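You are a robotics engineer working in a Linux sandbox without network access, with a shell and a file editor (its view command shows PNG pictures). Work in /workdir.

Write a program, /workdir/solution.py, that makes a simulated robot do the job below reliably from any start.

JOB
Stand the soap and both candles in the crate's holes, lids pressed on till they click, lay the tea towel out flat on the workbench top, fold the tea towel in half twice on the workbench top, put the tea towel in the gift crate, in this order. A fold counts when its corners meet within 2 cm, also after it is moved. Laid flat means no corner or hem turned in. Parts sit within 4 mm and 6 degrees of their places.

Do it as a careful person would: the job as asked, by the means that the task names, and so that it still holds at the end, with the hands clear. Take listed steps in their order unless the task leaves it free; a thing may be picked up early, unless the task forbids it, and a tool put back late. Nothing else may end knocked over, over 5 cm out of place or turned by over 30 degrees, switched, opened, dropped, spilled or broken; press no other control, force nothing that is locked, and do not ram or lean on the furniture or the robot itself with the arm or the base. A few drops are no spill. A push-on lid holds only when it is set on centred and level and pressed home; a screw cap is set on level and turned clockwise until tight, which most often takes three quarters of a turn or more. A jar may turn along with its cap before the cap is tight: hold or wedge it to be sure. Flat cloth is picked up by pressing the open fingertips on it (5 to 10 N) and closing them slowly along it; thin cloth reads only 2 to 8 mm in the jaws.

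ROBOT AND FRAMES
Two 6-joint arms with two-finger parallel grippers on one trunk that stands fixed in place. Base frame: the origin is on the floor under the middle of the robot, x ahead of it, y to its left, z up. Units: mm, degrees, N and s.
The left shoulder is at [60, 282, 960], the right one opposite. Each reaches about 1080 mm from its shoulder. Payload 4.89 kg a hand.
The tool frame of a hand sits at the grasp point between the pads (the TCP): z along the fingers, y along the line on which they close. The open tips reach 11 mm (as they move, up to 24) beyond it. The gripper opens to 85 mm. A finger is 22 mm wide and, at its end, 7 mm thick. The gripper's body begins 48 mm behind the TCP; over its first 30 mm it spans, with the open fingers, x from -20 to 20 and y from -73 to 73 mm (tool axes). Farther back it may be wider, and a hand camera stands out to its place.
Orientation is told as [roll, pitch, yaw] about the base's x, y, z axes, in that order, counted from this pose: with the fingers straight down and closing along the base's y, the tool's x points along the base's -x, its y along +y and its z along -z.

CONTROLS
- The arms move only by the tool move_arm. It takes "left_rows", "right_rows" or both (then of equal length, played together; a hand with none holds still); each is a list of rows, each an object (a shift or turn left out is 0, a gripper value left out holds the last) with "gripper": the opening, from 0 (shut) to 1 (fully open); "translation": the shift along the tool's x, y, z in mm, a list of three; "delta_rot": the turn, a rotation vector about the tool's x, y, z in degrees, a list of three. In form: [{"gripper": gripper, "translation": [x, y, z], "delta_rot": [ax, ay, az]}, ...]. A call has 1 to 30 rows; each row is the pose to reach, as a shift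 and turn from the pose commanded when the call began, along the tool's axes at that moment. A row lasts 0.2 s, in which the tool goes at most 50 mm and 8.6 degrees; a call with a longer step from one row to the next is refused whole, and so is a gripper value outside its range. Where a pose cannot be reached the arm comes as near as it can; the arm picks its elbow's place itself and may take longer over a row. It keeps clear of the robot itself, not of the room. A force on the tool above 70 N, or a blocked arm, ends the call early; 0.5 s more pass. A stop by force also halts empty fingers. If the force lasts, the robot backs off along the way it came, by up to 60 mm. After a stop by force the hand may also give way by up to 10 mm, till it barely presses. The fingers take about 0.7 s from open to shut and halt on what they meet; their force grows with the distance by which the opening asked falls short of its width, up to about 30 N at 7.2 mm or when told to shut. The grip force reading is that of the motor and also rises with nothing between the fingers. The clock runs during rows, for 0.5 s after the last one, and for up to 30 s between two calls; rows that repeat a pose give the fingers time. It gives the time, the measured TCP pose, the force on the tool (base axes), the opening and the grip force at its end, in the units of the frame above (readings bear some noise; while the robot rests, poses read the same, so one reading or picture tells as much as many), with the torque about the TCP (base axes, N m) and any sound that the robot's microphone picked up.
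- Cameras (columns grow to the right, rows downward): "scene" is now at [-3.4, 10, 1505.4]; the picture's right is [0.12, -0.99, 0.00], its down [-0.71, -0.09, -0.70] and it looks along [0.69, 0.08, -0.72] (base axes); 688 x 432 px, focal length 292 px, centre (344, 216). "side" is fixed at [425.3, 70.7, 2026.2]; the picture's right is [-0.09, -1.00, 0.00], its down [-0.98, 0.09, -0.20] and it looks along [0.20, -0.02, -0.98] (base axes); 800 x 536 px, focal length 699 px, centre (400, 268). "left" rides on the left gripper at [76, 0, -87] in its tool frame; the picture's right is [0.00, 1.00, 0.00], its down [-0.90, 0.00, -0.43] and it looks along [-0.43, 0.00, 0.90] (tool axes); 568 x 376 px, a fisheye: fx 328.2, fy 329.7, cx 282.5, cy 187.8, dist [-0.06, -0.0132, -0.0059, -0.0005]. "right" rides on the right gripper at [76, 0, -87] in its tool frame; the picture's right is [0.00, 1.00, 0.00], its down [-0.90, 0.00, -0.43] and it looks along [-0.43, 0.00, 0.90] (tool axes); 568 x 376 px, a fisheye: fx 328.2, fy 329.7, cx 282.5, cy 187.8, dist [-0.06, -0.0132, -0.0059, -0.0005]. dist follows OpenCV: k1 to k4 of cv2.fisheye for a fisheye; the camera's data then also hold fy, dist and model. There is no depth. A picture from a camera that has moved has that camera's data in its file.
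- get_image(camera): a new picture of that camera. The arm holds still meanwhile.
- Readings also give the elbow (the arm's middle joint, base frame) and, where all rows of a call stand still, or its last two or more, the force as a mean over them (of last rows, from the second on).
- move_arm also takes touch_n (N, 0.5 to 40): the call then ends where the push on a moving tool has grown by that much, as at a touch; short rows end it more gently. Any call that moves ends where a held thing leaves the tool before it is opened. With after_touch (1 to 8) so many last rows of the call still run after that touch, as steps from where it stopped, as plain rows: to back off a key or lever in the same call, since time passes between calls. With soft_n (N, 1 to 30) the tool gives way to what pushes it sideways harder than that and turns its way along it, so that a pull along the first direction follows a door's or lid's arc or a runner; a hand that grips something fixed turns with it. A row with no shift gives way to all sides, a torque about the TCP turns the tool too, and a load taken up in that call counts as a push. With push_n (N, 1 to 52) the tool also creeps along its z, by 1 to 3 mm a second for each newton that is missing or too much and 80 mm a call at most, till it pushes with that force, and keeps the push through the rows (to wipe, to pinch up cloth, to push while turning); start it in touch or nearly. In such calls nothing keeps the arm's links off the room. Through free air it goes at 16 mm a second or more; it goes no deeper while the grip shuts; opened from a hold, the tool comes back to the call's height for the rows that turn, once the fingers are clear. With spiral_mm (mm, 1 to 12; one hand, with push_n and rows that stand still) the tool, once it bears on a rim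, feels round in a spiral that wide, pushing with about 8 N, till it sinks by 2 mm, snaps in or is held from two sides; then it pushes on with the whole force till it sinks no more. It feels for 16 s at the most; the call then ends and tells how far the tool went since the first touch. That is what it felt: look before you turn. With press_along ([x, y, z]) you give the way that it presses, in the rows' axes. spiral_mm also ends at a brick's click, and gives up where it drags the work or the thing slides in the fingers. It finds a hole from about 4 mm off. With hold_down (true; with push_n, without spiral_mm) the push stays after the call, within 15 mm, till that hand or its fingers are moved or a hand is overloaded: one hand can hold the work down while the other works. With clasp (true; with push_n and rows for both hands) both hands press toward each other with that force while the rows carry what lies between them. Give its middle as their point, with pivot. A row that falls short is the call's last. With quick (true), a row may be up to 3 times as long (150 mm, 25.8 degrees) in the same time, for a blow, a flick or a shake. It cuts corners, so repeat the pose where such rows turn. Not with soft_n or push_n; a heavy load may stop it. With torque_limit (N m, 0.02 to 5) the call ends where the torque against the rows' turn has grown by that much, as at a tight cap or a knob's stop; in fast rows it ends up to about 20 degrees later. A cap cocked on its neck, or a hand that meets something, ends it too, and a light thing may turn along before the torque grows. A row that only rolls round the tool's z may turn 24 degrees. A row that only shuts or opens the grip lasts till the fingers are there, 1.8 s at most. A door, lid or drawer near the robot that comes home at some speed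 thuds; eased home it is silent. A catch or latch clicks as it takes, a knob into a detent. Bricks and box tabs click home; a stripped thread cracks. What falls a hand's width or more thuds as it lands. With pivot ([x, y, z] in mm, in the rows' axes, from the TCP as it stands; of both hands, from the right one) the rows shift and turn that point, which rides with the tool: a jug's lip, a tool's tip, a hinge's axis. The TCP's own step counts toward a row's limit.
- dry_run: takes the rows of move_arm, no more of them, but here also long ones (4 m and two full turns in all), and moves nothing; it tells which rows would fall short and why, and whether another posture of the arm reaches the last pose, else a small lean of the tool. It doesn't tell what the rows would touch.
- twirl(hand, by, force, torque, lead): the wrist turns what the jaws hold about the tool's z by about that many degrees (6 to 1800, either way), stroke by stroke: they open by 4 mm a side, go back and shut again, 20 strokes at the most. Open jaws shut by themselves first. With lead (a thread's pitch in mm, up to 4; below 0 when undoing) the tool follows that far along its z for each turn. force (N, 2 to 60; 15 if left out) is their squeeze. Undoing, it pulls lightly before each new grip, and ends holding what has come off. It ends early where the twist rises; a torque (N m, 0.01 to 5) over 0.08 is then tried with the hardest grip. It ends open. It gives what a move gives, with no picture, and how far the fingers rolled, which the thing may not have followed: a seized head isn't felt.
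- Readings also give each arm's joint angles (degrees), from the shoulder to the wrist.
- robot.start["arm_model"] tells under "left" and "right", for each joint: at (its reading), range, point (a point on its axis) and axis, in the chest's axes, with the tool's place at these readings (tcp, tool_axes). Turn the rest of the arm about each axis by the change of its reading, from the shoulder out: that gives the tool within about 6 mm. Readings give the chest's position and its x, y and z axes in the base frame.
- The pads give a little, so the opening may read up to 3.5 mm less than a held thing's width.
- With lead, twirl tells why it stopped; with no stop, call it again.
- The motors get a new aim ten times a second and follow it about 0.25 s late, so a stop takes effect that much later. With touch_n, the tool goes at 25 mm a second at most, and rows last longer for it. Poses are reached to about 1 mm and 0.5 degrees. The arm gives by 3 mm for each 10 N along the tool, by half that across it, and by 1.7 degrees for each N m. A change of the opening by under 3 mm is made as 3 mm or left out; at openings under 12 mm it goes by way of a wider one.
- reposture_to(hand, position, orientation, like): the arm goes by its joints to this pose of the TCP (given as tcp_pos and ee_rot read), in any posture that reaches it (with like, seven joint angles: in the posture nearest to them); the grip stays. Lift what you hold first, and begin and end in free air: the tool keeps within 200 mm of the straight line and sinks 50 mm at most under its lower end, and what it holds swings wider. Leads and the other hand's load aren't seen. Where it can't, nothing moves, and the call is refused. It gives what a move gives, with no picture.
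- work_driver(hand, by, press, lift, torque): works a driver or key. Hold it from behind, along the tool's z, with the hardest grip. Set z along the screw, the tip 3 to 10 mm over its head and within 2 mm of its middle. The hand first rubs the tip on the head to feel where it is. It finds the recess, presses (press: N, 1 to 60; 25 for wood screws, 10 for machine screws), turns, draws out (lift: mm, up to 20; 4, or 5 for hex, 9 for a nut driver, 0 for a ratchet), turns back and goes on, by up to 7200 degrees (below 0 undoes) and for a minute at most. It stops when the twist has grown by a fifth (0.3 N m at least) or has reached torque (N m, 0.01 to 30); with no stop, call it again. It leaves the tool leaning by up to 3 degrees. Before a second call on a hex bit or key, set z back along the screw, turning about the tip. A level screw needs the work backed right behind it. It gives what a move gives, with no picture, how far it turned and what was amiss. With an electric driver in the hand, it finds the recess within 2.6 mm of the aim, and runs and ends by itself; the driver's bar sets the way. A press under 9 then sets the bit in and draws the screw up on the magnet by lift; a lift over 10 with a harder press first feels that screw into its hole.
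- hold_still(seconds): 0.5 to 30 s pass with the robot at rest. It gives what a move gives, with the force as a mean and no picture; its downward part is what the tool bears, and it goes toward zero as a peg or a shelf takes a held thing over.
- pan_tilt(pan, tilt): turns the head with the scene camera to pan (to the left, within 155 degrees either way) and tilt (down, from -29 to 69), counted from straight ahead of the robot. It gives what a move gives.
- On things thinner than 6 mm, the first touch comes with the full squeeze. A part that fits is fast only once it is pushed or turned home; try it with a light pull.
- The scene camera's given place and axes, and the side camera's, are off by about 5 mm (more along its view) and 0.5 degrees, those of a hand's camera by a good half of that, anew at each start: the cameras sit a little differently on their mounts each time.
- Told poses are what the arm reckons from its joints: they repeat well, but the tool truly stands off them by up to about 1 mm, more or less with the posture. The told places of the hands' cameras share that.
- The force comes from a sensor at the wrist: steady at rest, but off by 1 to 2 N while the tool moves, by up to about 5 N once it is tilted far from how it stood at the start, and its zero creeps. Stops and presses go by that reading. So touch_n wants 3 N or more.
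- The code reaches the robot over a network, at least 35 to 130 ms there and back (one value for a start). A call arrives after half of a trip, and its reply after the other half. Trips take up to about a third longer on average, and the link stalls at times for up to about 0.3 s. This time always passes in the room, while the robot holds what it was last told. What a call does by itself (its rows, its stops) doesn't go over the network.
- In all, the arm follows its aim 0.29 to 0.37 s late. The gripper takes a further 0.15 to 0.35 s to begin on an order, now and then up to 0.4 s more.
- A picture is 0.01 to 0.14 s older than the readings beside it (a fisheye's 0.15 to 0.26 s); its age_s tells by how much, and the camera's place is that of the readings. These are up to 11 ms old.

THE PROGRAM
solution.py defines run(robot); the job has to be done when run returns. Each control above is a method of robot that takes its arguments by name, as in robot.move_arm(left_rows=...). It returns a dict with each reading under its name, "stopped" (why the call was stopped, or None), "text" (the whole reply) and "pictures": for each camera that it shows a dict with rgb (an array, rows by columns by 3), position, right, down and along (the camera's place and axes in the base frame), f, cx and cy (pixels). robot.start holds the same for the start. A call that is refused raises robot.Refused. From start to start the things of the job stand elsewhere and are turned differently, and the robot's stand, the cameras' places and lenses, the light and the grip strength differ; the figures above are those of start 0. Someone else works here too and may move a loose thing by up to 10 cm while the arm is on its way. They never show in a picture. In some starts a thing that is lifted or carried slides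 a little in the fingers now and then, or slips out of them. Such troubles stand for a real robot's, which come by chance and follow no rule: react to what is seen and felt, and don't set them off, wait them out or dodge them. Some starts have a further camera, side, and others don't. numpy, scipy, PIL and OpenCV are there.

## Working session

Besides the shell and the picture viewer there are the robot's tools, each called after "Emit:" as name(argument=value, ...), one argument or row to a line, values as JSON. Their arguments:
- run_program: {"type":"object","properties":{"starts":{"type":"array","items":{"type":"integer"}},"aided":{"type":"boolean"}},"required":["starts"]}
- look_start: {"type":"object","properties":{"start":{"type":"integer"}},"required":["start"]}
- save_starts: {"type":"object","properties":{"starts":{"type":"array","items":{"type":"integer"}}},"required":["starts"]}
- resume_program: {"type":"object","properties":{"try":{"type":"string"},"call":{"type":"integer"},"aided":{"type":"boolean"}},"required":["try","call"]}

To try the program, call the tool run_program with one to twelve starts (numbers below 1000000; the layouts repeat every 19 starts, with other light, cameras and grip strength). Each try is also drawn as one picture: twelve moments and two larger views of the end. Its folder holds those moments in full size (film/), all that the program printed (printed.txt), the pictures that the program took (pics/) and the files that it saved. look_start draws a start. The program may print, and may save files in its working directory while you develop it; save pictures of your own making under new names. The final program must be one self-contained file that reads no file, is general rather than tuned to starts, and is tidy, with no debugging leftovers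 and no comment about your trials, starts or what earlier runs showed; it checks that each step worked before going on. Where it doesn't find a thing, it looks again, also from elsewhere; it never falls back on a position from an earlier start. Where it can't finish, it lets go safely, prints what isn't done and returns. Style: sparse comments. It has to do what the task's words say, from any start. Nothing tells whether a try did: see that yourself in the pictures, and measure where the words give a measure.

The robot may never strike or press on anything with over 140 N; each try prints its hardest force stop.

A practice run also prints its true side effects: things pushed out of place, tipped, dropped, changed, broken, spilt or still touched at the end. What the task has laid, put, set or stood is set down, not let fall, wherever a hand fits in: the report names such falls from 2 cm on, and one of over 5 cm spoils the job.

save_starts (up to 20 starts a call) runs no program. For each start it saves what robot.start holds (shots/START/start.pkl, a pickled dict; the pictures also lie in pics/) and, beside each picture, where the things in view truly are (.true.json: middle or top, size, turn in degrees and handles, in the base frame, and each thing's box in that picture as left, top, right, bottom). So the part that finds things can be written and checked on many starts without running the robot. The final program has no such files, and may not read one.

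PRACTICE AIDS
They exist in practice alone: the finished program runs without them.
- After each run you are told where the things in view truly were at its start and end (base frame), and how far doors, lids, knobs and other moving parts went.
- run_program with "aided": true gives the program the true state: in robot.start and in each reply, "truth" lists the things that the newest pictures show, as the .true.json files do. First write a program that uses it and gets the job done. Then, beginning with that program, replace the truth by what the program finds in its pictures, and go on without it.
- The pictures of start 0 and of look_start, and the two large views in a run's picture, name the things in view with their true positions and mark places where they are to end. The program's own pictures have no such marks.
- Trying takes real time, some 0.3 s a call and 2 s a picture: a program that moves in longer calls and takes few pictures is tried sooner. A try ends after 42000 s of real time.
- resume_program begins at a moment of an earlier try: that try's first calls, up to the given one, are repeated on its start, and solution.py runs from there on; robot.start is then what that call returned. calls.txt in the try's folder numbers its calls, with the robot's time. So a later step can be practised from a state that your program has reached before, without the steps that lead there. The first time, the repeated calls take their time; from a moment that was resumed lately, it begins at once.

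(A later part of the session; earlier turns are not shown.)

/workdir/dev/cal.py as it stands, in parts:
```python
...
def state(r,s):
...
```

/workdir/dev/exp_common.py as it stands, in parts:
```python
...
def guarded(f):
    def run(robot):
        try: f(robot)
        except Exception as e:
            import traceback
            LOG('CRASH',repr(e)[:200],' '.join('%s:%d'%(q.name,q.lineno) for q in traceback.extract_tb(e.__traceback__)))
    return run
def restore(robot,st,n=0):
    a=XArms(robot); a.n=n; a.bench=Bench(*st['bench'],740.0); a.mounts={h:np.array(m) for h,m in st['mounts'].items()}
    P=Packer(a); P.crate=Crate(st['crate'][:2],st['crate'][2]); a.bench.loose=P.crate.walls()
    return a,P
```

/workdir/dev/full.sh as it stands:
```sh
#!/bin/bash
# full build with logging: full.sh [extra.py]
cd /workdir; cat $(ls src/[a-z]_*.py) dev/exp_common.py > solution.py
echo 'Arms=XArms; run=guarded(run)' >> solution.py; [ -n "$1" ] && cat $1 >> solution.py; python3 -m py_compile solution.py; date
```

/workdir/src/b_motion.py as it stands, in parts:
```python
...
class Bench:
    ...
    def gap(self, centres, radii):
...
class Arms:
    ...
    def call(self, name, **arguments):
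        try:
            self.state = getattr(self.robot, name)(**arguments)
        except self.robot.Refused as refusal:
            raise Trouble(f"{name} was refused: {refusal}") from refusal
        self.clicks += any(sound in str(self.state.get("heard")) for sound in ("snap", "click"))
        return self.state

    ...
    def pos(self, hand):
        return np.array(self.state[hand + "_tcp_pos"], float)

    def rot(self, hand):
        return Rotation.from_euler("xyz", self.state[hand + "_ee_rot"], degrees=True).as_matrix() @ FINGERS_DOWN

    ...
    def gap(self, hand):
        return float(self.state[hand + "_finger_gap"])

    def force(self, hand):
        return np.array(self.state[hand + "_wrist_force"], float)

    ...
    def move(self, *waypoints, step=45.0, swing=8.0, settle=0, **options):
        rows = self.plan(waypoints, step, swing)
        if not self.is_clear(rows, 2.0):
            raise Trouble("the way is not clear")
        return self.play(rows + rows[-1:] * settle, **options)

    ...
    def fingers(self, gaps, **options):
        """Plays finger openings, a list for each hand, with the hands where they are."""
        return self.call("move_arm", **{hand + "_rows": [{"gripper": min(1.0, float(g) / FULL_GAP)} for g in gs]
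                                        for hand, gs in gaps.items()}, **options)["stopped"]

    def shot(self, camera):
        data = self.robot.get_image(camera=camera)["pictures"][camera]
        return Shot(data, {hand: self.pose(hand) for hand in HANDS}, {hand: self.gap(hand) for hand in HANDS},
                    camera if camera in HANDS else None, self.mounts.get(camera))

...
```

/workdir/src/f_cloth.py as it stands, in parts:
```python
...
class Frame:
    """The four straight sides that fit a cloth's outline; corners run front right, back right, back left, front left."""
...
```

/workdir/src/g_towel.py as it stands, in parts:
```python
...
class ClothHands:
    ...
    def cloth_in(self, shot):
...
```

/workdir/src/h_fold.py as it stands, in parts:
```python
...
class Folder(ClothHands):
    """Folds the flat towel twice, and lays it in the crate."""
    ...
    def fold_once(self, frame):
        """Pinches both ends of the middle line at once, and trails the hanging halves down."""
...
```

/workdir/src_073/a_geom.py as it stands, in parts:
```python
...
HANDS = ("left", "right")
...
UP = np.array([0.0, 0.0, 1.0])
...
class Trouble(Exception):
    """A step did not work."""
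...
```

```bash
cd /workdir; cat src/b_motion.py; cat dev/exp_common.py
```

```text
# ---------------------------------------------------------------- arms

def arm_posture(hand, p, r):
    """For one or many poses: spheres that cover the arm, elbow up; the wrist's roll; whether it gets there."""
    s = SIDE[hand]
    x, y, z = np.moveaxis(r, -1, 0)
    wrist = p - 242.0 * z
    base = np.array([60.0, 420.0 * s, 960.0]) + 0 * wrist
    d = wrist - base
    rho = np.hypot(d[..., :1], d[..., 1:2])
    phi = np.arctan2(d[..., 1:2], d[..., :1]) + s * np.arcsin(134.5 / np.maximum(rho, 135))
    ahead = np.concatenate([np.cos(phi), np.sin(phi), 0 * phi], -1)
    out = s * np.cross(UP, ahead)
    link = s * np.cross(z, out)
    size = np.linalg.norm(link, axis=-1, keepdims=True)
    link = link / np.maximum(size, 1e-6)
    knuckle = wrist - 100.0 * link
    run, rise = ((knuckle - base) * ahead).sum(-1, keepdims=True), (knuckle - base)[..., 2:]
    c = (run ** 2 + rise ** 2 - 425.0 ** 2 - 392.2 ** 2) / (2 * 425.0 * 392.2)
    lift = np.arctan2(rise, run) + np.arctan2(392.2 * np.sqrt(np.maximum(1 - c ** 2, 0)), 425.0 + 392.2 * c)
    elbow = base + 425.0 * (np.cos(lift) * ahead + np.sin(lift) * UP)
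    spin = np.degrees(np.arctan2((np.cross(x, link) * z).sum(-1), -(link * x).sum(-1)))
    links = [(base - 138 * out, elbow - 138 * out, 62, 9), (elbow - 158 * out, elbow - 7 * out, 65, 4),
             (elbow - 7 * out, knuckle + 127 * out, 45, 14), (knuckle + 148 * out, knuckle, 53, 6),
             (knuckle - 15 * link, wrist, 48, 5), (wrist - 15 * z, p - 130 * z, 46, 5),
             (p - 92 * z - 40 * y, p - 92 * z + 40 * y, 32, 5), (p - 62 * z - 52 * y, p - 62 * z + 52 * y, 21, 8),
             (p - 108 * z + 40 * x, p - 100 * z + 84 * x, 25, 4)]
    centres = np.concatenate([np.linspace(a, b, n, axis=-2) for a, b, _, n in links], -2)
    radii = np.concatenate([np.full(n, float(radius)) for _, _, radius, n in links])
    reached = ((rho > 170) & (size > 0.25) & (c > -0.9) & (c < 0.95))[..., 0] & (abs(spin) < 168)
    return centres, radii, spin, reached


def apart(centres, radii, others):
    """Least distance between two arms, from the middle of the forearms on."""
    centres, radii, others = centres[..., 19:, :], radii[19:], others[19:]
    squares = ((centres ** 2).sum(-1)[..., None] + (others ** 2).sum(-1) - 2 * centres @ others.T).clip(0)
    return (np.sqrt(squares) - radii[:, None] - radii).min((-1, -2)) - 15


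class Bench:
    """The workbench and the furniture around it, as boxes along the base's axes."""

    DEPTH, WIDTH = 459.0, 1180.0

    def __init__(self, front, right, top):
        self.front, self.right, self.top = front, right, top
        self.back, self.left = front + self.DEPTH, right + self.WIDTH
        self.ledge = front + 368
        f, r, l, z = front, right, self.left, top
        self.boxes = np.array([
            [f - 8, r - 10, z - 40, f + 600, l + 10, z],
            [f - 54, r - 900, 0, f + 600, r - 25, 2200],
            [f - 85, r - 900, 0, f, r - 150, 2200],
            [f - 50, l + 12, 0, f + 600, l + 130, 2400],
            [f + 368, r + 125, z, f + 600, l - 125, z + 115],
            [f + 390, r, z, f + 600, l, z + 230],
            [f + 420, r, z, f + 600, l, 2400],
            [f + 288, r + 80, z + 505, f + 600, l - 80, z + 900]])
        self.loose = []

    def gap(self, centres, radii):
        squares = np.inf
        for box in self.boxes:
            outside = np.maximum(np.maximum(box[:3] - centres, centres - box[3:]), 0)
            squares = np.minimum(squares, np.einsum("...i,...i", outside, outside))
        gaps = np.sqrt(squares)
        low = centres[..., 2] < self.top + 180
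        for solid in self.loose if low.any() else ():
            gaps[low] = np.minimum(gaps[low], solid.gap(centres[low]))
        return (gaps - radii).min(-1)


class Arms:
    """Moves the hands to poses in the base frame and keeps the arms off the furniture."""

    def __init__(self, robot):
        self.robot = robot
        self.state = robot.start
        self.bench = None
        self.mounts = {}
        self.clicks = 0

    def call(self, name, **arguments):
        try:
            self.state = getattr(self.robot, name)(**arguments)
        except self.robot.Refused as refusal:
            raise Trouble(f"{name} was refused: {refusal}") from refusal
        self.clicks += any(sound in str(self.state.get("heard")) for sound in ("snap", "click"))
        return self.state

    def has_time(self):
        return self.state["t"] < TIME_LIMIT

    def pos(self, hand):
        return np.array(self.state[hand + "_tcp_pos"], float)

    def rot(self, hand):
        return Rotation.from_euler("xyz", self.state[hand + "_ee_rot"], degrees=True).as_matrix() @ FINGERS_DOWN

    def pose(self, hand):
        return self.pos(hand), self.rot(hand)

    def gap(self, hand):
        return float(self.state[hand + "_finger_gap"])

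    def force(self, hand):
        return np.array(self.state[hand + "_wrist_force"], float)

    def push(self, hand):
        """The force read along the fingers; in free air, the sensor's error at that tilt."""
        return float(-self.force(hand) @ self.rot(hand)[:, 2])

    def room(self, hand, p, r, other=None):
        """For one or many poses: the arm's distance from the furniture, and from the other arm at its pose."""
        centres, radii, _, reached = arm_posture(hand, p, r)
        least = self.bench.gap(centres, radii)
        if other is not None:
            least = np.minimum(least, apart(centres, radii, arm_posture(OTHER[hand], *other[:2])[0]))
        return np.where(reached, least, -1000.0)

    def clearance(self, poses):
        return min(float(self.room(hand, np.asarray(p, float), r, poses.get(OTHER[hand], self.pose(OTHER[hand]))))
                   for hand, (p, r, *_) in poses.items())

    def plan(self, waypoints, step=45.0, swing=8.0, start=None):
        """Rows of poses through waypoints, each a dict of hand: (position, rotation[, gap])."""
        hands = {hand for w in waypoints for hand in w}
        now = {hand: (start[hand][:2] if start and hand in start else self.pose(hand)) for hand in hands}
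        rows = []
        for w in waypoints:
            legs = {}
            for hand in hands:
                p0, r0 = now[hand]
                p1, r1, *gap = w.get(hand, now[hand])
                legs[hand] = (p0, np.asarray(p1, float), r0, *self.swing_and_spin(hand, p0, r0, p1, r1), gap)
                now[hand] = (np.asarray(p1, float), r1)
            n = max(max(dist(p0, p1) / step, math.hypot(np.linalg.norm(lean), spin) / swing)
                    for p0, p1, _, lean, spin, _ in legs.values())
            n = max(1, math.ceil(n))
            for f in np.arange(1, n + 1) / n:
                rows.append({hand: (p0 + f * (p1 - p0),
                                    Rotation.from_rotvec(f * lean, degrees=True).as_matrix() @ r0
                                    @ turned(UP, f * spin), *gap)
                             for hand, (p0, p1, r0, lean, spin, gap) in legs.items()})
        return rows

    @staticmethod
    def swing_and_spin(hand, p0, r0, p1, r1):
        """Splits a turn into a lean of the fingers and a roll that stays in the wrist's range."""
        axis = np.cross(r0[:, 2], r1[:, 2])
        lean = unit(axis) * math.degrees(math.atan2(np.linalg.norm(axis), r0[:, 2] @ r1[:, 2]))
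        rest = (Rotation.from_rotvec(lean, degrees=True).as_matrix() @ r0).T @ r1
        spin = math.degrees(math.atan2(rest[1, 0], rest[0, 0]))
        needed = arm_posture(hand, np.asarray(p1, float), r1)[2] - arm_posture(hand, p0, r0)[2]
        return lean, spin + 360 * round((needed - spin) / 360)

    def bend(self, rows, free_end=False):
        """Leans and turns the hands about their fingertips, as little as keeps the arms clear; None if nothing does."""
        start = {hand: self.pose(hand) for hand in rows[0]}
        rows = [dict(row) for row in (start, *rows) for _ in range(2)]
        for hand in sorted(start, reverse=True):
            others = [self.pose(OTHER[hand]) if len(start) == 1 else row["right"] if hand == "left" else None
                      for row in rows]
            least = min(11.0, self.clearance({hand: start[hand]}) - 1)
            if not free_end:
                least = min(least, max(self.room(hand, *rows[-1][hand][:2], others[-1]) - 1, 0.0))
            for beam in (100, 900):
                path = self.lean_along(hand, [row[hand] for row in rows], others, least, beam, free_end)
                if path:
                    break
            else:
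                return None
            for row, pose in zip(rows, path):
                row[hand] = (*pose, *row[hand][2:])
        return [row for last, row in zip([start, *rows], rows)
                if any(dist(last[hand][0], row[hand][0]) + angle_between(last[hand][1], row[hand][1]) > 0.1
                       for hand in row)] or rows[-1:]

    def lean_along(self, hand, poses, others, least, beam, free_end):
        """The cheapest walk over a lattice of leans and turns, a step at the most from pose to pose."""
        shape, spacing = (15, 15, 7), np.array([8.0, 8.0, 15.0])
        cells = np.indices(shape).reshape(3, -1).T - np.array(shape) // 2
        turns = (Rotation.from_rotvec(cells * spacing * [1, 1, 0], degrees=True)
                 * Rotation.from_rotvec(cells * spacing * [0, 0, 1], degrees=True)).as_matrix()
        effort = np.linalg.norm(cells * spacing, axis=1)
        change = 14.0 * abs(np.indices((3, 3, 3)) - 1).sum(0)

        def leaned(pose, k):
            r = turns[k] @ pose[1]
            return pose[0] + GRIP * (pose[1][:, 2] - r[..., 2]), r

        totals = [np.where(effort == 0, 0.0, 1e9)]
        for pose, other in zip(poses, others):
            cost = effort + ndimage.grey_erosion(totals[-1].reshape(shape), structure=-change, mode="nearest").ravel()
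            tried = np.argsort(cost)[:min(beam, (cost < 1e9).sum())]
            room = self.room(hand, *leaned(pose, tried), other)
            if not (room >= least).any():
                return None
            totals.append(np.full(len(cells), 1e9))
            totals[-1][tried] = np.where(room >= least, cost[tried] + 3 * (25 - room.clip(0, 25)), 1e9)
        k = np.argmin(totals[-1] if free_end else effort)
        if totals[-1][k] >= 1e9:
            return None
        path = []
        for pose, total in zip(poses[::-1], totals[-2::-1]):
            path.append(leaned(pose, k))
            steps = abs(cells - cells[k])
            k = np.argmin(np.where(steps.max(1) <= 1, total + 14.0 * steps.sum(1), np.inf))
        return path[::-1]

    def play(self, rows, **options):
        """Plays rows of poses; returns why they were stopped, if they were."""
        for first in range(0, len(rows), 30):
            arguments = {}
            for hand in rows[0]:
                p0, r0 = self.pose(hand)
                arguments[hand + "_rows"] = []
                for row in rows[first:first + 30]:
                    p, r, *gap = row[hand]
                    entry = {"translation": (r0.T @ (p - p0)).tolist(),
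                             "delta_rot": Rotation.from_matrix(r0.T @ r).as_rotvec(degrees=True).tolist()}
                    if gap:
                        entry["gripper"] = min(1.0, gap[0] / FULL_GAP)
                    arguments[hand + "_rows"].append(entry)
            stopped = self.call("move_arm", **arguments, **options)["stopped"]
            if stopped:
                return stopped
            last = rows[first:first + 30][-1]
            if "push_n" not in options and any(dist(self.pos(hand), pose[0]) > 15 for hand, pose in last.items()):
                LOG("SHORT", [(self.pos(hand) - pose[0]).round().tolist() for hand, pose in last.items()], self.state["text"][-300:].replace("\n", " "))
                return "the arm fell short"
        return None

    def is_clear(self, rows, margin):
        ends = [self.clearance(poses) for poses in ({hand: self.pose(hand) for hand in rows[0]}, rows[-1])]
        least = min(margin, ends[0] - 1, max(ends[1] - 1, 0.0))
        return all(self.clearance(row) >= least for row in rows)

    def move(self, *waypoints, step=45.0, swing=8.0, settle=0, **options):
        rows = self.plan(waypoints, step, swing)
        if not self.is_clear(rows, 2.0):
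            raise Trouble("the way is not clear")
        return self.play(rows + rows[-1:] * settle, **options)

    def route(self, goal, step=45.0):
        """Rows through free air to the poses, if need be by way of the open space over the bench's front."""
        bench = self.bench
        detours = [[]]
        for back, height, upright in ((130, 200, False), (130, 260, True), (20, 300, True), (-90, 330, True)):
            legs = []
            for poses in ({hand: self.pose(hand) for hand in goal}, goal):
                legs.append({hand: ([min(p[0], bench.front + back), max(p[1], bench.right + 130) if upright else p[1],
                                     max(p[2], bench.top + height)], stood_up(r) if upright else r)
                             for hand, (p, r, *_) in poses.items()})
            detours += [legs[:1], legs[1:], legs]
        for margin in (16.0, 9.0):
            for detour in detours:
                rows = self.plan([*detour, goal], step)
                if self.is_clear(rows, margin):
                    return rows
        for detour in detours[0], detours[3]:
            rows = self.bend(self.plan([*detour, goal], step)) if self.clearance(goal) > 0 else None
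            if rows is not None:
                return self.plan(rows, step)
        return None

    def travel(self, goal, step=45.0, settle=0):
        rows = self.route(goal, step)
        if rows is None:
            raise Trouble("no clear way was found")
        stopped = self.play(rows + rows[-1:] * settle)
        if stopped:
            raise Trouble(stopped)

    def lower(self, hand, by, touch, step=4.0, **options):
        """Straight down, till the hand meets something; tells whether it did."""
        p, r = self.pose(hand)
        return self.play(self.plan([{hand: (p - by * UP, r)}], step), touch_n=touch, **options) is not None

    def press(self, hand, force, rows=6, **options):
        self.call("move_arm", **{hand + "_rows": [{}] * rows}, push_n=force,
                  press_along=(self.rot(hand).T @ -UP).tolist(), **options)

    def rise(self, hand, by, step=30.0):
        """Up, and toward the robot where the ledge is in the way."""
        p, r = self.pose(hand)
        for back in (0.0, 0.3, 0.7):
            rows = self.plan([{hand: (p + [-back * by, 0, by], r)}], step)
            if self.is_clear(rows, 2.0) and self.clearance(rows[-1]) > 0:
                return self.play(rows)
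        return self.play(self.plan([{hand: (p - by * r[:, 2], r)}], step))

    def fingers(self, gaps, **options):
        """Plays finger openings, a list for each hand, with the hands where they are."""
        return self.call("move_arm", **{hand + "_rows": [{"gripper": min(1.0, float(g) / FULL_GAP)} for g in gs]
                                        for hand, gs in gaps.items()}, **options)["stopped"]

    def shot(self, camera):
        data = self.robot.get_image(camera=camera)["pictures"][camera]
        return Shot(data, {hand: self.pose(hand) for hand in HANDS}, {hand: self.gap(hand) for hand in HANDS},
                    camera if camera in HANDS else None, self.mounts.get(camera))

    def look(self, hand, target, away, yaw=0.0, spread=45, gap=FULL_GAP, side=UP):
        """A picture of a point from that far away, from as nearly that side as the room allows."""
        sight = turned([0, 1, 0], 13 if gap < 40 else 0) @ CAMERA_AXIS
        turns = [(tool(yaw + dy, pitch, roll), abs(dy)) for dy in range(-spread, spread + 1, 15)
                 for pitch in (-22, -11, -2, 8, 18, 28) for roll in (0, -12, 12, -24, 24, -36, 36)]
        turns.sort(key=lambda turn: math.degrees(math.acos(-0.999 * unit(side) @ turn[0] @ sight)) + 0.3 * turn[1])
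        for r, _ in turns:
            p = np.asarray(target, float) - r @ (CAMERA_AT + away * sight)
            if self.clearance({hand: (p, r)}) > 16 and self.route({hand: (p, r)}) is not None:
                self.travel({hand: (p, r, gap)}, settle=3 if abs(gap - self.gap(hand)) < 5 else 5)
                return self.shot(hand)
        return None


import time
ARMS=[]
def LOG(*a):
    f=lambda v: np.round(v,1).tolist() if isinstance(v,(np.ndarray,float,np.floating)) else v
    print('%.0f'%ARMS[0].state.get('t',0),'c%d'%ARMS[0].n,*[f(v) for v in a],file=open('log.txt','a'))
_init=Trouble.__init__
def _logged(self,*a): _init(self,*a); LOG('TROUBLE',*a)
Trouble.__init__=_logged
class XArms(Arms):
    dt=0;n=0
    def __init__(self,robot): super().__init__(robot); ARMS.append(self)
    def call(self,name,**kw):
        t=time.time(); o=super().call(name,**kw); self.dt=time.time()-t
        self.n=getattr(self,'n',0)+1
        return o
    def shot(self,camera):
        sh=super().shot(camera)
        self.n+=1; self.k=self.n
        import pickle
        pickle.dump((sh,getattr(self,'bench',None)),open('shot%03d.pkl'%self.k,'wb')) if 0 else pickle.dump(dict(sh=dict(sh.__dict__),bench=self.bench and (self.bench.front,self.bench.right)),open('shot%03d.pkl'%self.k,'wb'))
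        return sh
    def show(s,tag,hs=HANDS):
        o=s.state
        print(tag,'t',o.get('t'),'real %.0f'%s.dt,('STOP '+o['stopped'][:70]) if o.get('stopped') else '',*[(h[0],o[h+'_tcp_pos'],o[h+'_wrist_force'],o[h+'_finger_gap']) for h in hs],flush=True)
    def tw(s,cam='scene',tag=''):
        o=s.robot.get_image(camera=cam)
        t=[t for t in o['truth'] if t['name']=='tea towel']
        if t: print('   towel',tag,str(t[0]['own_corners']).replace('.0',''),t[0]['lies_open'],t[0]['top_z'],flush=True)
        return np.array(t[0]['own_corners']) if t else None
def setup(robot):
    a=XArms(robot)
    T=robot.start.get('truth') or []
    if not any(t['name']=='workbench top' for t in T): T=robot.get_image(camera='scene')['truth']
    b=[t for t in T if t['name']=='workbench top'][0]
    a.bench=Bench(b['top'][0]-229.5,b['top'][1]-590,740.0)
    a.truth=T
    return a
def lean_for(a,hand,p,yaws,pitches=(0,10,-10,20,-20,30,-30,40,-40,50),margin=15,alone=True):
    for pt in pitches:
        for y in yaws:
            if a.clearance({hand:(p,tool(y,pt))},alone)>margin: return y,pt
    raise Trouble('no lean %s %s %s'%(hand,p,yaws))
def tcp_for(xy,z,R,gap):
    """TCP so that the tips' lowest edge is at xy,z"""
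    x=R[:,0]; e=-11*x*np.clip(x[2]/0.15,-1,1)
    return at(xy,z)-tip_reach(gap)*R[:,2]-e
def pinch(a,hand,xy,R,g=55,push=7,pics=True,n=8):
    p=tcp_for(xy,743,R,g)
    a.move({hand:(p+[0,0,60],R,g)})
    if pics: a.tw(hand)
    a.move({hand:(p,R,g)},step=20)
    a.fingers({hand:[g]*3+list(np.linspace(g,0,n+1)[1:])},push_n=push); a.show('pinched',[hand])
    if pics: a.tw(hand)
CAM_AT=np.array([76.0,0,-87]); CAM_AX=np.array([-0.4307,0,0.9025])
def look_pose(target,d,yaw,pitch):
    R=tool(yaw,pitch); return np.asarray(target,float)-R@(CAM_AT+d*CAM_AX),R
def thing(T,name): return [t for t in T if t['name']==name and 'centre' in t]
def TW(a,tag,cam='scene'):
    o=a.robot.get_image(camera=cam); a.n+=1
    cv2.imwrite('v%03d_%s.jpg'%(a.n,tag),o['pictures'][cam]['rgb'][:,:,::-1])
    t=[t for t in o.get('truth',[]) if t['name']=='tea towel']
    B=a.bench
    if t: LOG('TW',tag,(np.array(t[0]['own_corners'])-[B.front,B.right,740]).round().astype(int).tolist(),t[0]['lies_open'],t[0]['top_z']-740)
    return np.array(t[0]['own_corners'])[:,:2] if t else None
def keep(a,P,**kw):
    import pickle
    return dict(bench=(float(a.bench.front),float(a.bench.right)),crate=np.round([*P.crate.xy,P.crate.yaw],1).tolist(),mounts={h:m.round(2).tolist() for h,m in a.mounts.items()},**kw)
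def guarded(f):
    def run(robot):
        try: f(robot)
        except Exception as e:
            import traceback
            LOG('CRASH',repr(e)[:200],' '.join('%s:%d'%(q.name,q.lineno) for q in traceback.extract_tb(e.__traceback__)))
    return run
def restore(robot,st,n=0):
    a=XArms(robot); a.n=n; a.bench=Bench(*st['bench'],740.0); a.mounts={h:np.array(m) for h,m in st['mounts'].items()}
    P=Packer(a); P.crate=Crate(st['crate'][:2],st['crate'][2]); a.bench.loose=P.crate.walls()
    return a,P
```

```bash
cd /workdir; cat src/h_fold.py src/z_main.py
```

```text
# ---------------------------------------------------------------- folding the towel

class Line:
    """A line across the cloth, its ends named by the hands that take them; the cloth trails toward body."""

    def __init__(self, right, left, side=1):
        self.ends = {"right": np.asarray(right, float), "left": np.asarray(left, float)}
        self.middle, self.length = (self.ends["right"] + self.ends["left"]) / 2, dist(right, left)
        self.way, self.side = unit(self.ends["left"] - self.ends["right"]), side
        self.body, self.yaw = -side * normal(self.way), bearing(self.way)

    def moved(self, middle, yaw):
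        half = self.length / 2 * heading(yaw)
        return Line(np.asarray(middle) - half, np.asarray(middle) + half, self.side)


@dataclasses.dataclass
class Drape:
    """How the cloth is taken at a line, and how it hangs and is laid down."""
    width: float
    depth: float
    aside: float
    stored: float
    tilts: tuple
    sweep: tuple
    free: float = 0.0
    floor: float = 0.0
    drag: float = 0.0
    skim: float = 0.0
    clear: float = 25.0
    least_dip: float = -30.0
    bend: float = 10.0


DIPS = sorted(itertools.product(range(-30, 31, 10), repeat=2), key=lambda dips: math.hypot(*dips))
FIRST_FOLD = Drape(48, depth=3, aside=20, stored=24, tilts=(35, 25, 15, 0), sweep=((30, 16), (40, 70)),
                   free=TOWEL_LONG / 2 - 24, drag=120, skim=140, least_dip=0, bend=37)
SECOND_FOLD = Drape(FULL_GAP, depth=28, aside=26, stored=29, tilts=(0, -10, -20), sweep=((6, 8), (42, 14), (48, 70)))
INTO_CRATE = Drape(FULL_GAP, depth=34, aside=26, stored=35, tilts=(24, 12, 0), sweep=((26, 8), (30, 70)),
                   free=116, floor=6, drag=28, skim=14, clear=89)


class Move:
    """Both hands on the ends of a line, each pinch closing across it, from there to a goal."""

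    def __init__(self, drape, line, goal, dips, turns):
        self.drape, self.line, self.goal, self.dips, self.turns = drape, line, goal, dips, turns
        self.tilting, self.slack = None, 0.0

    def poses(self, line, depth, z, tilt=0.0, gap=0.0, dips=None):
        """The poses with the fingertips that far toward the cloth's side, and tilted to point at it."""
        poses = {}
        for hand, first_dip, dip, turn in zip(HANDS, self.dips, dips or self.dips, self.turns):
            inward = -SIDE[hand] * line.way
            r = (turned(at(normal(line.body), 0), -tilt) @ turned(at(normal(inward), 0), dip)
                 @ tool(bearing(inward) + turn))
            aside = self.drape.aside + 11 * (np.sign(dip) - np.sign(first_dip)) - self.slack * (hand == "right")
            xy = line.ends[hand] + aside * inward + depth * line.body
            poses[hand] = tips_on(at(xy, BENCH_TOP + z), r, gap), r, gap
        return poses

    def taking(self):
        """From above the line down to the pinch."""
        return [self.poses(self.line, self.drape.depth, z, 0.0, self.drape.width) for z in (60, 16, -2)]

    def lifting(self):
        return [self.poses(self.line, self.drape.depth, z) for z in (30, self.drape.free + self.drape.clear)]

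    def trailing(self, first_tilt, last_tilt, dips):
        """From hanging free, by a flat glide that sweeps the hems back, down to the crease on the goal."""
        d = self.drape
        run, low = d.free + d.drag, d.free + 8 - 0.28 * d.skim
        rest = run - d.skim
        return [self.poses(self.goal, d.stored + ahead, d.floor + z, first_tilt + k * (last_tilt - first_tilt), 0.0, dips)
                for ahead, z, k in ((run, d.free + d.clear - d.floor, 0), (run, d.free + 8, 0), (rest, low, 0.3),
                                    (0.44 * rest, 0.52 * low, 0.7), (0.11 * rest, 0.16 * low + 8, 1), (0, 10, 1))]

    def plan(self, arms, budget):
        """Finds a descent with much tilt at its end and little bend of the line; gives its cost, if under the budget."""
        def fit(steps):
            return all(arms.clearance(step) > 10 for step in steps)

        d, taking, end = self.drape, self.taking(), self.poses(self.goal, 0, 0)
        if not fit(taking) or any(abs(arms.swing_and_spin(hand, *taking[-1][hand][:2], *end[hand][:2])[1]) > 150
                                  for hand in HANDS):
            return None
        options = sorted((1.2 * (d.tilts[0] - last) + 1.5 * max(math.hypot(*bend) - 10, 0), k, last)
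                         for last in d.tilts for k, bend in enumerate(DIPS) if math.hypot(*bend) <= d.bend)
        for cost, k, last in options:
            dips = np.add(self.dips, DIPS[k]).tolist()
            ends = (self.poses(self.goal, d.stored - out, d.floor + z, last, 0.0, dips) for out, z in ((0, 8), (26, 40)))
            if cost < budget and fit(ends):
                for first in (0, 12, 24, 28, 36):
                    self.tilting = first, last, dips
                    if fit(self.trailing(*self.tilting)):
                        return cost
        return None


class EdgeMove(Move):
    """The same for an edge that stands out over the bench's front, taken with one finger under all its layers."""

    UPRIGHT = -20

    def under(self, depth, z, slant, gap=FULL_GAP):
        """The poses with the lower fingertips that far in from the edge."""
        run, rise = gap / 2 * heading(slant)
        return self.poses(self.line, depth + run, z + rise, slant, gap)

    def taking(self):
        """Round the edge and up under it; then the fingers near each other and stand it up."""
        depth = self.drape.depth
        return ([self.under(*step) for step in ((-14, 40, 33), (-14, -31, 33), (depth, -43, 44), (depth, -20, 44))]
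                + [self.under(depth, 3, 35, gap) for gap in np.linspace(FULL_GAP, 20, 10)]
                + [self.poses(self.line, depth + 10, 14, self.UPRIGHT, 20.0)])

    def shutting(self):
        """The outer fingers close on the inner ones, which would else drag the cloth along."""
        return [self.poses(self.line, self.drape.depth + 20 - gap / 2, 14, self.UPRIGHT, gap) for gap in (14.0, 8.0, 0.0, 0.0, 0.0)]

    def lifting(self):
        return [self.poses(self.line, depth, z) for depth, z in ((57, 32), (115, 165), (135, 210))]


class OverMove(EdgeMove):
    """Takes that edge over to the opposite one, on a path that leaves the lower half where it lies."""

    def lifting(self):
        return [self.poses(self.line, 55, 28)]

    def trailing(self, first_tilt, last_tilt, dips):
        stored, middle = self.drape.stored, dist(self.line.middle, self.goal.middle) / 2
        return [self.poses(self.goal, depth, z, last_tilt - k * first_tilt, 0.0, dips) for depth, z, k in (
            (middle, middle - 45, 1), (stored + 70, 75, 0.6), (stored + 20, 30, 0), (stored, 10, 0))]


class Folder(ClothHands):
    """Folds the flat towel twice, and lays it in the crate."""

    slack = 0.0

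    def choose(self, drape, ways, kind=Move):
        """Of several lines with their goals, the move with the hands most nearly upright: its cost, and the move."""
        best = (np.inf, None)
        for dips, (k, (line, goal)) in itertools.product(DIPS, enumerate(ways)):
            for turns in itertools.product((0, 180), repeat=2):
                cost, move = 2 * k + math.hypot(*dips), kind(drape, line, goal, dips, turns)
                extra = move.plan(self.arms, best[0] - cost) if cost < best[0] and min(dips) >= drape.least_dip else None
                if extra is not None:
                    best = cost + extra, move
        return best

    def check_place(self, cloth, hands=HANDS):
        """Makes sure by the hands' cameras that the towel still lies where it was seen."""
        edges = np.concatenate([cloth.edges_in(self.arms.shot(hand)) for hand in hands])
        LOG("edges", len(edges), round(float(edges.mean()), 2))
        if edges.sum() < 0.7 * len(edges):
            raise Trouble("the towel is not where it was")

    def approach(self, move, cloth):
        """Brings the hands over the line; gives the steps from there to the pinch."""
        if move is None:
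            raise Trouble("there is no room to move the towel")
        LOG("line", round(move.line.yaw), move.turns, move.dips, move.tilting)
        for hand in HANDS:
            self.packer.park(hand)
        first, *rest = move.taking()
        self.arms.travel(first, settle=3)
        self.check_place(cloth)
        return rest

    def check_layers(self, length):
        """Makes sure that no layer has dropped from the hands and hangs down farther than that."""
        self.arms.call("hold_still", seconds=1.5)
        shot = self.arms.shot("scene")
        limit = shot.on_level(shot.pixels(self.grip("right") - length * UP), self.bench.top)[0]
        cloth = self.cloth_in(shot)
        LOG("layers", cloth and cloth.points[:, 0].min() - limit)
        if cloth and (cloth.points[:, 0] < limit).sum() > 20:
            raise Trouble("a layer of the towel hangs loose")

    def hang_up(self, move):
        """Lifts the pinched line, and takes up the slack between the hands."""
        arms, self.held = self.arms, dict.fromkeys(HANDS, 0)
        TW(arms, "pinch", "right")
        self.check_holds()
        self.carry(move.lifting(), 18)
        if move.drape is INTO_CRATE:
            self.check_layers(move.drape.free + 47)
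        self.carry(move.trailing(*move.tilting)[:1], 18, settle=4)
        p, r = arms.pose("right")
        arms.play(arms.plan([{"right": (p - at(20 * move.goal.way, 0), r)}], 1.5), touch_n=3)
        move.slack = max((p - arms.pos("right"))[:2] @ move.goal.way - 4, 0.0)
        LOG("slack", (p - arms.pos("right"))[:2] @ move.goal.way, [arms.force(hand).round(1).tolist() for hand in HANDS], [arms.gap(hand) for hand in HANDS])
        TW(arms, "hung", "right")

    def lay_down(self, move):
        """Brings the held line down on its goal, and sweeps the fingers off it."""
        arms = self.arms
        self.carry(move.trailing(*move.tilting), 14, free_end=False, settle=2)
        TW(arms, "down", "right")
        arms.fingers({hand: [14.0, 26.0, 26.0] for hand in HANDS})
        self.held.clear()
        self.carry([{hand: (arms.pos(hand) + at(-out * move.goal.body, up), arms.rot(hand)) for hand in HANDS}
                    for out, up in move.drape.sweep], 8)

    def move_edge(self, move, cloth):
        """Takes the edge, a little farther out if a finger catches under the bench top, and lays it on its goal."""
        arms = self.arms
        arms.move(*self.approach(move, cloth)[:2], step=5, settle=1, touch_n=8)
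        for _ in range(3):
            if not arms.move(move.taking()[3], step=3, touch_n=6):
                break
            LOG("hooked", [arms.force(hand).round().tolist() for hand in HANDS])
            move.line = move.line.moved(move.line.middle - [3, 0], move.line.yaw)
            arms.move(move.taking()[2], step=3, settle=1)
        arms.move(*move.taking()[3:], step=5, swing=5, settle=2)
        TW(self.arms, "stood", "right")
        arms.play(move.shutting())
        self.hang_up(move)
        self.lay_down(move)

    def handy_y(self):
        """Where along the bench both hands get at the folded towel best."""
        return max(self.bench.right + 330, min(self.left_end() - 190, -110))

    def draw_to_edge(self, frame, drape):
        """Slides the towel till its front edge stands out over the bench's; gives that edge, the back one and the towel."""
        line, deep = Line(frame.corners[0], frame.corners[3]), frame.sides[[0, 2]].mean()
        edge = line.moved([self.bench.front - drape.depth - 7, max(line.middle[1], self.handy_y())], 90)
        for _ in range(3):
            inside = max(58, self.bench.front + 22 - line.middle[0])
            self.wipe({hand: [each.ends[hand] - 25 * SIDE[hand] * each.way + inside * each.body for each in (line, edge)]
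                       for hand in HANDS})
            frame = Frame(self.survey(("right", 0.55 * deep, edge.middle[1] - self.bench.right, 280 + 0.6 * deep)))
            back = Line(frame.corners[1], frame.corners[2])
            line = line.moved(back.middle - deep * back.body, line.yaw + wrap(frame.yaw() - line.yaw))
            LOG("edge", line.middle - edge.middle, line.yaw, back.length - edge.length)
            if abs(back.length - edge.length) > 14 or dist(line.middle, edge.middle) > 110:
                break
            if abs(line.middle[0] - edge.middle[0]) < 6 and abs(line.yaw - 90) < 3:
                return edge.moved([edge.middle[0], line.middle[1]], 90), edge.moved(back.middle, back.yaw), frame.cloth
        raise Trouble("the towel did not slide to the edge")

    def fold_once(self, frame):
        """Pinches both ends of the middle line at once, and trails the hanging halves down."""
        lines = {0: Line(frame.middle(3), frame.middle(1)), 180: Line(frame.middle(1), frame.middle(3), -1)}
        move = self.choose(FIRST_FOLD, [(line, line.moved([self.bench.front + 181, self.bench.right + y], yaw))
                                        for y in (500, 460, 420) for yaw, line in lines.items()])[1]
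        down = self.approach(move, frame.cloth)[0]
        tare = sum(map(self.arms.push, HANDS)) / 2
        self.arms.move(down, step=15)
        self.gather(HANDS, 10 + tare)
        self.hang_up(move)
        self.lay_down(move)
        return self.checked(HALVED)

    def fold_again(self, frame):
        """Takes both layers by the front edge, and lays that on the back edge."""
        edge, back, cloth = self.draw_to_edge(frame, SECOND_FOLD)
        self.move_edge(self.choose(SECOND_FOLD, [(edge, Line(*back.ends.values(), -1))], OverMove)[1], cloth)
        return self.checked(QUARTERED)

    def checked(self, stage, leeway=0.0):
        """The towel's frame, if it is seen to lie at that stage with its corners in their places."""
        views, slack = [("right", 170, 370, 420)] * (stage == QUARTERED), max(self.slack, leeway)
        frame = Frame(self.draw_back(self.survey(*views), (345, 350, 220)[stage], *views))
        if (not frame.shows(stage, slack) or stage == HALVED and self.overhangs(frame.cloth)
                or stage == QUARTERED and frame.cloth.creased(slack)):
            raise Trouble("the towel does not lie as it should")
        return frame

    def turn_round(self, frame):
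        """Spins the folded towel by half a turn under the open fingertips."""
        arms, bench, yaw = self.arms, self.bench, frame.yaw() - 90
        shares = (0, *np.linspace(0, 1, 5), 1)
        spots = [frame.corners.mean(0), *[(bench.front + 165, self.handy_y())] * 5, (bench.front + 125, self.handy_y())]
        for start, way in itertools.product((0, 180, 90, -90), (1, -1)):
            path = [{"right": (tips_on(at(xy, bench.top + 8), r, FULL_GAP), r)} for xy, share in zip(spots, shares)
                    for r in [tool(yaw + start + share * (180 * way - yaw))]]
            spins = [arm_posture("right", *step["right"])[2] for step in path]
            if min(map(arms.clearance, path)) > 10 and abs(np.diff(spins)).max() < 90:
                break
        else:
            raise Trouble("there is no room to turn the towel")
        p, r = path[0]["right"]
        arms.travel({"right": (p + 70 * UP, r, FULL_GAP)}, settle=3)
        self.check_place(frame.cloth, ["right"])
        arms.move(path[0], step=15)
        arms.press("right", 8, 5)
        rows = arms.plan([{"right": (at(step["right"][0], arms.pos("right")[2]), step["right"][1])} for step in path[1:]], 6, 4)
        arms.play(rows + rows[-1:] * 2, push_n=8)
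        arms.rise("right", 45, 15)

    def way_into(self, line, crate):
        """The towel's line with its goal in a crate, which is taken to stand there from now on."""
        self.packer.crate, room = crate, crate.compartment()
        self.bench.loose = crate.walls() + self.packer.packed()
        yaw = line.yaw + wrap(room.yaw - line.yaw, 180)
        return [(line, line.moved(room.xy + 78 * heading(yaw + 90), yaw))]

    def put_in_crate(self, frame):
        """Takes the folded towel by its open edge, with the four corners in one hand, and lays it in the compartment."""
        packer = self.packer
        if frame.cloth.hems_on_right():
            self.turn_round(frame)
            frame = self.checked(QUARTERED, 1.6)
        crate, (edge, _, cloth) = packer.crate, self.draw_to_edge(frame, INTO_CRATE)
        spare = crate.rim()[0][:, 1].min() - edge.ends["left"][1] - 50
        spots = (Crate(crate.xy - [0, by], crate.yaw) for by in (0, 50, 100, 150) if by < spare)
        spot = next((spot for spot in spots if self.choose(INTO_CRATE, self.way_into(edge, spot), EdgeMove)[0] < 32), crate)
        LOG("bring", spot.xy - crate.xy)
        packer.crate = crate
        packer.park("right")
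        packer.slide_crate(spot, 20)
        self.move_edge(self.choose(INTO_CRATE, self.way_into(edge, packer.crate), EdgeMove)[1], cloth)

    def seen_in_crate(self):
        """The towel, if it is seen in or about the compartment."""
        packer = self.packer
        packer.park("right")
        packer.look_at_crate()
        room = packer.crate.compartment()
        shot = self.arms.look("left", at(room.xy, Crate.FLOOR), 360, gap=0.0)
        TW(self.arms, "packed", "left")
        cloth = shot and Cloth(packer.without_packed(shot, *packer.filled), Bench(self.bench.front, room.xy[1] - 200, Crate.FLOOR + 6))
        return cloth if cloth and cloth.found and (room.beside(cloth.points) < 0).mean() > 0.2 else None

    def is_packed(self, cloth):
        """Whether it lies folded within the compartment; a corner that is tucked in props up the layers over it."""
        frame = Frame(cloth)
        LOG("shadow", 1000 * frame.shadow())
        if (not frame.shows(PACKED, self.slack) or frame.shadow() > 0.05 + 0.02 * self.slack
                or self.packer.crate.compartment().beside(cloth.outline).max() > 8):
            return False
        other = self.arms.look("left", at(frame.corners[3], Crate.FLOOR), 360, gap=0.0)
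        LOG("level", other and (frame.level(other), (other.origin - cloth.view.shot.origin).round().tolist()))
        return (other is None or dist(other.origin[:2], cloth.view.shot.origin[:2]) < 45
                or frame.level(other) < Crate.FLOOR + 14.5 + self.slack)

    def take_out(self, cloth):
        """Lifts the towel out of the crate and puts it on the bench."""
        arms, bench, room = self.arms, self.bench, self.packer.crate.compartment()
        spot = min(cloth.points[ndimage.binary_erosion(cloth.mask, iterations=12)[cloth.mask][::7]], key=lambda xy: dist(xy, room.xy))
        if not self.take("left", Corner(spot - [0, 38], heading(90)), 90):
            raise Trouble("there is no room to take the towel out of the crate")
        self.carry([{"left": self.holding("left", at(xy, bench.top + z), 90, 0)} for xy, z in (
            ([bench.front + 170, spot[1]], 200), ([bench.front + 170, spot[1]], 470), ([bench.front + 170, bench.right + 400], 470))])
        self.put_down("left")

# ---------------------------------------------------------------- the job

class Job:
    STEPS = ["lay the towel out flat", "fold the towel once", "fold the towel again", "put the towel in the crate"]

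    def __init__(self, arms):
        self.arms, self.packer = arms, Packer(arms)
        self.spreader = self.folder = self.home = None
        self.done = 0

    def put_down(self):
        for hands in filter(None, (self.spreader, self.folder)):
            hands.put_down(*hands.held)

    def fold_towel(self):
        """Takes the steps in turn, each from a look that shows the last one done."""
        folder, folded, self.done = self.folder, self.done > 0, 0
        self.packer.park("right")
        self.packer.look_at_crate()
        self.packer.make_room(640)
        LOG("STATE", keep(self.arms, self.packer, home=[*self.home.xy.round(1).tolist(), round(float(self.home.yaw), 1)]))
        frame = self.spreader.spread(folded)
        for stage, step in enumerate((folder.fold_once, folder.fold_again, folder.put_in_crate)):
            self.done = stage + 1
            for last in (False, False, True):
                try:
                    frame = step(frame)
                    break
                except Trouble:
                    if last:
                        raise
                    self.put_down()
                    frame = folder.checked(stage)

    def check_crate(self):
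        """Notes a towel that lies in the crate as it should, and takes out one that does not."""
        folder = self.folder
        cloth = folder.seen_in_crate()
        if cloth and self.done == 3 and folder.is_packed(cloth):
            self.done = 4
        elif cloth and self.arms.has_time():
            folder.take_out(cloth)

    def do(self):
        packer = self.packer
        packer.find_room()
        packer.pack()
        packer.look_at_crate()
        self.home = packer.crate
        self.spreader, self.folder = Spreader(self.arms, packer), Folder(self.arms, packer)
        missed = 0
        while self.done < len(self.STEPS) and missed < 5 and self.arms.has_time():
            for step in (self.fold_towel, self.put_down, self.check_crate, self.put_down):
                with contextlib.suppress(Trouble):
                    step()
            self.folder.slack = min(self.folder.slack + 0.4, 2.4)
            missed = 0 if self.done else missed + 1

    def tidy_up(self):
        self.put_down()
        if self.home:
            self.packer.park("right")
            self.packer.slide_crate(self.home, 10)
        if self.arms.bench:
            self.packer.park("left")


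def run(robot):
    job = Job(Arms(robot))
    for step in (job.do, job.tidy_up):
        try:
            step()
        except Trouble as trouble:
            print("Stopped:", trouble)
    for item in job.packer.undone() + job.STEPS[job.done:]:
        print("Not done:", item)
```

```bash
cd /workdir; cat > /tmp/e3.py <<'EOF'
ST={'bench': (418.0, -532.0), 'crate': [618.0, 261.0, 89.0], 'mounts': {'left': [-0.76, 1.76, 0.2, 0.34, -0.07, -0.08], 'right': [-0.63, 3.8, 2.47, -0.32, 0.08, 0.03]}}
def rd(a,tag):
    print(tag,'t%.1f'%a.state['t'],[(a.gap(h),round(a.pos(h)[2]-740,1),a.force(h).round(1).tolist(),a.state[h+'_grip_force']) for h in HANDS],a.state['stopped'] or '')
def main(robot):
    a,P=restore(robot,ST,184); F=Folder(a,P)
    frame=Frame(F.cloth_in(a.shot('right')))
    def gather(hands,force):
        rd(a,'down %.1f'%force)
        a.call("move_arm", **{hand + "_rows": [{}] * 5 for hand in hands}, push_n=10); rd(a,'pushed')
        shares = [*np.linspace(1, 0, 2 + int(max(map(a.gap, hands)) / 7))[1:], 0, 0]
        a.fingers({hand: [share * a.gap(hand) for share in shares] for hand in hands}, push_n=10); rd(a,'shut')
        a.fingers({hand: [0.0]*4 for hand in hands}, push_n=10); rd(a,'again10')
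        a.fingers({hand: [0.0]*4 for hand in hands}, push_n=3); rd(a,'again3')
        a.fingers({hand: [0.0]*4 for hand in hands}); rd(a,'plain')
        a.move({h:(a.pos(h)+6*UP,a.rot(h)) for h in HANDS},step=1,settle=2); rd(a,'up6')
        a.move({h:(a.pos(h)+30*UP,a.rot(h)) for h in HANDS},step=18,settle=2); rd(a,'up')
        raise Trouble('end')
    F.gather=gather
    with contextlib.suppress(Trouble): F.fold_once(frame)
run=guarded(main)
EOF
bash dev/full.sh /tmp/e3.py; ls runs | tail -5; cat runs/075*/printed.txt
```

```text
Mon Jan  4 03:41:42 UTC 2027
074_start140
074_start143
074_start146
074_start147
075_start140
down 10.4 t412.9 [(47.7, np.float64(37.4), [0.6, -0.4, -0.2], 0.0), (47.7, np.float64(39.0), [0.3, 0.9, 0.1], 0.0)] 
pushed t414.6 [(48.9, np.float64(22.9), [-1.0, 1.6, 12.6], 2.2), (48.9, np.float64(24.6), [-2.8, -0.2, 9.5], 1.9)] 
shut t423.9 [(8.1, np.float64(26.2), [1.4, 0.0, 9.7], 2.9), (8.1, np.float64(27.9), [-2.2, -0.3, 10.1], 6.0)] 
r_gap: 8.1
right_grip_force: 6.0
right_joint angles: [6.1, 43.6, 0.0, 92.0, 145.7, 91.4, 7.1]
right_elbow: [351.0, -381.9, 1268.0]
left joints allow a turn about the tool's z of: [220.0, -120.0]
right joints allow a turn about the tool's z of: [160.0, -180.0]
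chest position: [-0.3, 0.3, 959.9]
chest axes: [[1.0, 0.0, 0.0004], [0.0, 1.0, -0.0001], [-0.0004, 0.0001, 1.0]]
head pan, tilt: [5.0, 49.7]
still t425.2 [(8.1, np.float64(26.2), [1.6, -0.4, 9.8], 2.8), (8.1, np.float64(27.9), [-2.1, 0.2, 10.3], 5.6)] 
up t426.4 [(2.4, np.float64(51.2), [0.4, -0.4, 0.4], 20.4), (0.0, np.float64(52.5), [-0.4, 0.1, 0.1], 13.7)] stopped in row 4 (right hand): the held thing left the tool; the commanded pose is now the measured one
```

Emit:
resume_program(
  try="073_start140",
  call=184,
)

```text
start 140: the program ran to its end; ended at 429 s after 14 calls; force stops 0; side effects: gift towel is still touched; picture: runs/076_start140/film.png
truly, at the start (base frame, mm): green potted candle middle [622.0, 48.0, 770.0], turned 88.0 degrees; green potted candle middle [628.0, 232.0, 770.0], turned 88.0 degrees; purple soap bar middle [652.0, 139.0, 770.0], turned 96.0 degrees; wooden candle lid middle [719.0, 67.0, 756.0], turned 88.0 degrees; wooden candle lid middle [725.0, 207.0, 756.0], turned 88.0 degrees; tea towel middle [622.0, -367.0, 764.0], its own corners [[595.0, -389.0, 741.0], [739.0, -345.0, 741.0], [620.0, -302.0, 776.0], [466.0, -385.0, 741.0]], 18% lying open; workbench top top [648.0, 60.0, 740.0], turned -90.0 degrees; gift crate top [672.0, 138.0, 746.0], turned 88.0 degrees; candle pyramid leaflet middle [851.0, 280.0, 991.0], turned -90.0 degrees; ribbon rack leaflet middle [851.0, -160.0, 991.0], turned -90.0 degrees; gift crate middle [637.0, 140.0, 756.0], turned 88.0 degrees
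truly, at the end (base frame, mm): green potted candle middle [504.0, 162.0, 770.0], turned 90.0 degrees; green potted candle middle [502.0, 356.0, 770.0], turned 90.0 degrees; purple soap bar middle [503.0, 259.0, 770.0], turned 91.0 degrees; wooden candle lid middle [504.0, 161.0, 798.0], turned 92.0 degrees; wooden candle lid middle [503.0, 356.0, 798.0], turned 91.0 degrees; tea towel middle [595.0, -207.0, 748.0], its own corners [[768.0, -410.0, 741.0], [753.0, 7.0, 741.0], [428.0, -1.0, 743.0], [444.0, -424.0, 746.0]], 90% lying open; workbench top top [648.0, 60.0, 740.0], turned -90.0 degrees; gift crate top [649.0, 261.0, 746.0], turned 91.0 degrees; ribbon rack leaflet middle [851.0, -160.0, 991.0], turned -90.0 degrees
down 10.0 t412.6 [(47.7, np.float64(36.3), [-0.2, -0.6, -0.1], 0.1), (47.7, np.float64(39.3), [-0.1, 0.1, 0.5], 0.0)] 
pushed t414.3 [(48.9, np.float64(22.9), [-0.9, 1.6, 12.3], 2.8), (48.3, np.float64(24.8), [-2.0, 0.0, 9.1], 2.3)] 
shut t420.6 [(2.4, np.float64(26.0), [0.8, 1.3, 10.1], 22.3), (2.1, np.float64(27.9), [-0.3, -0.3, 9.8], 22.1)] 
again10 t422.1 [(2.4, np.float64(26.0), [1.0, 1.3, 9.9], 22.6), (2.1, np.float64(27.9), [-0.5, -0.4, 9.7], 22.5)] 
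again3 t423.6 [(2.4, np.float64(26.1), [0.9, 0.0, 4.2], 22.1), (2.1, np.float64(28.4), [-0.3, -0.5, 4.7], 22.3)] 
plain t425.1 [(2.4, np.float64(26.1), [0.5, 0.0, 4.2], 22.2), (2.1, np.float64(28.5), [-0.1, -0.3, 4.5], 22.4)] 
up6 t427.4 [(2.4, np.float64(30.6), [0.2, -0.8, -0.2], 22.5), (2.1, np.float64(32.9), [-0.4, 0.4, 0.3], 21.8)] 
up t428.9 [(2.4, np.float64(60.3), [0.6, -0.4, 0.3], 22.0), (2.1, np.float64(62.8), [-0.1, 0.2, 0.2], 22.1)]
```

```bash
cd /workdir; ls runs/073_start140 | head; sed -n 180,196p runs/073_start140/calls.txt | cut -c1-400; echo; tail -12 runs/075_start140/calls.txt | cut -c1-600; cat dev/ix.py
```

```text
calls.txt
film
film.png
pics
printed.txt
solution.py
180 393.9 s move_arm
181 395.1 s move_arm
182 398.6 s move_arm
183 402.2 s move_arm
184 402.2 s get_image
185 404.2 s move_arm
186 406.3 s move_arm
187 410.6 s move_arm
188 410.7 s get_image
189 410.9 s get_image
190 412.3 s move_arm
191 414.0 s move_arm
192 422.6 s move_arm
193 424.2 s move_arm
194 426.5 s move_arm
195 428.0 s move_arm
196 431.0 s move_arm

188 411.1 s move_arm
189 411.2 s get_image
190 411.4 s get_image
191 412.9 s move_arm
192 414.6 s move_arm
193 423.9 s move_arm
194 423.9 s get_image
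195 424.1 s get_image
196 425.2 s hold_still
197 426.4 s move_arm
198 426.5 s get_image
199 426.6 s get_image
import sys,glob
d='/workdir/runs/%s_start%s'%tuple(sys.argv[1].split(':'))
n=lambda f:int(f.split('/')[-1].split('_')[0])
fs=[f for f in sorted(glob.glob(d+'/pics/*.png'),key=n) if n(f)>0]
L=[l.split() for l in open(d+'/calls.txt')]; g=[l for l in L if l[3]=='get_image']; print(len(fs),len(g))
m={l[0]:f.split('/')[-1][:-4] for l,f in zip(g,fs)}; a,b=map(int,sys.argv[2].split('-')); on=False; t=0
for l in L:
    k=int(m[l[0]].split('_')[0]) if l[0] in m else None
    if k and k>=a: on=True
    if on: print('[c%s %s]'%(l[0],m[l[0]]) if k else '%.1f'%(float(l[1])-t),end=' ')
    t=float(l[1])
    if k and k>=b: break
print()
```

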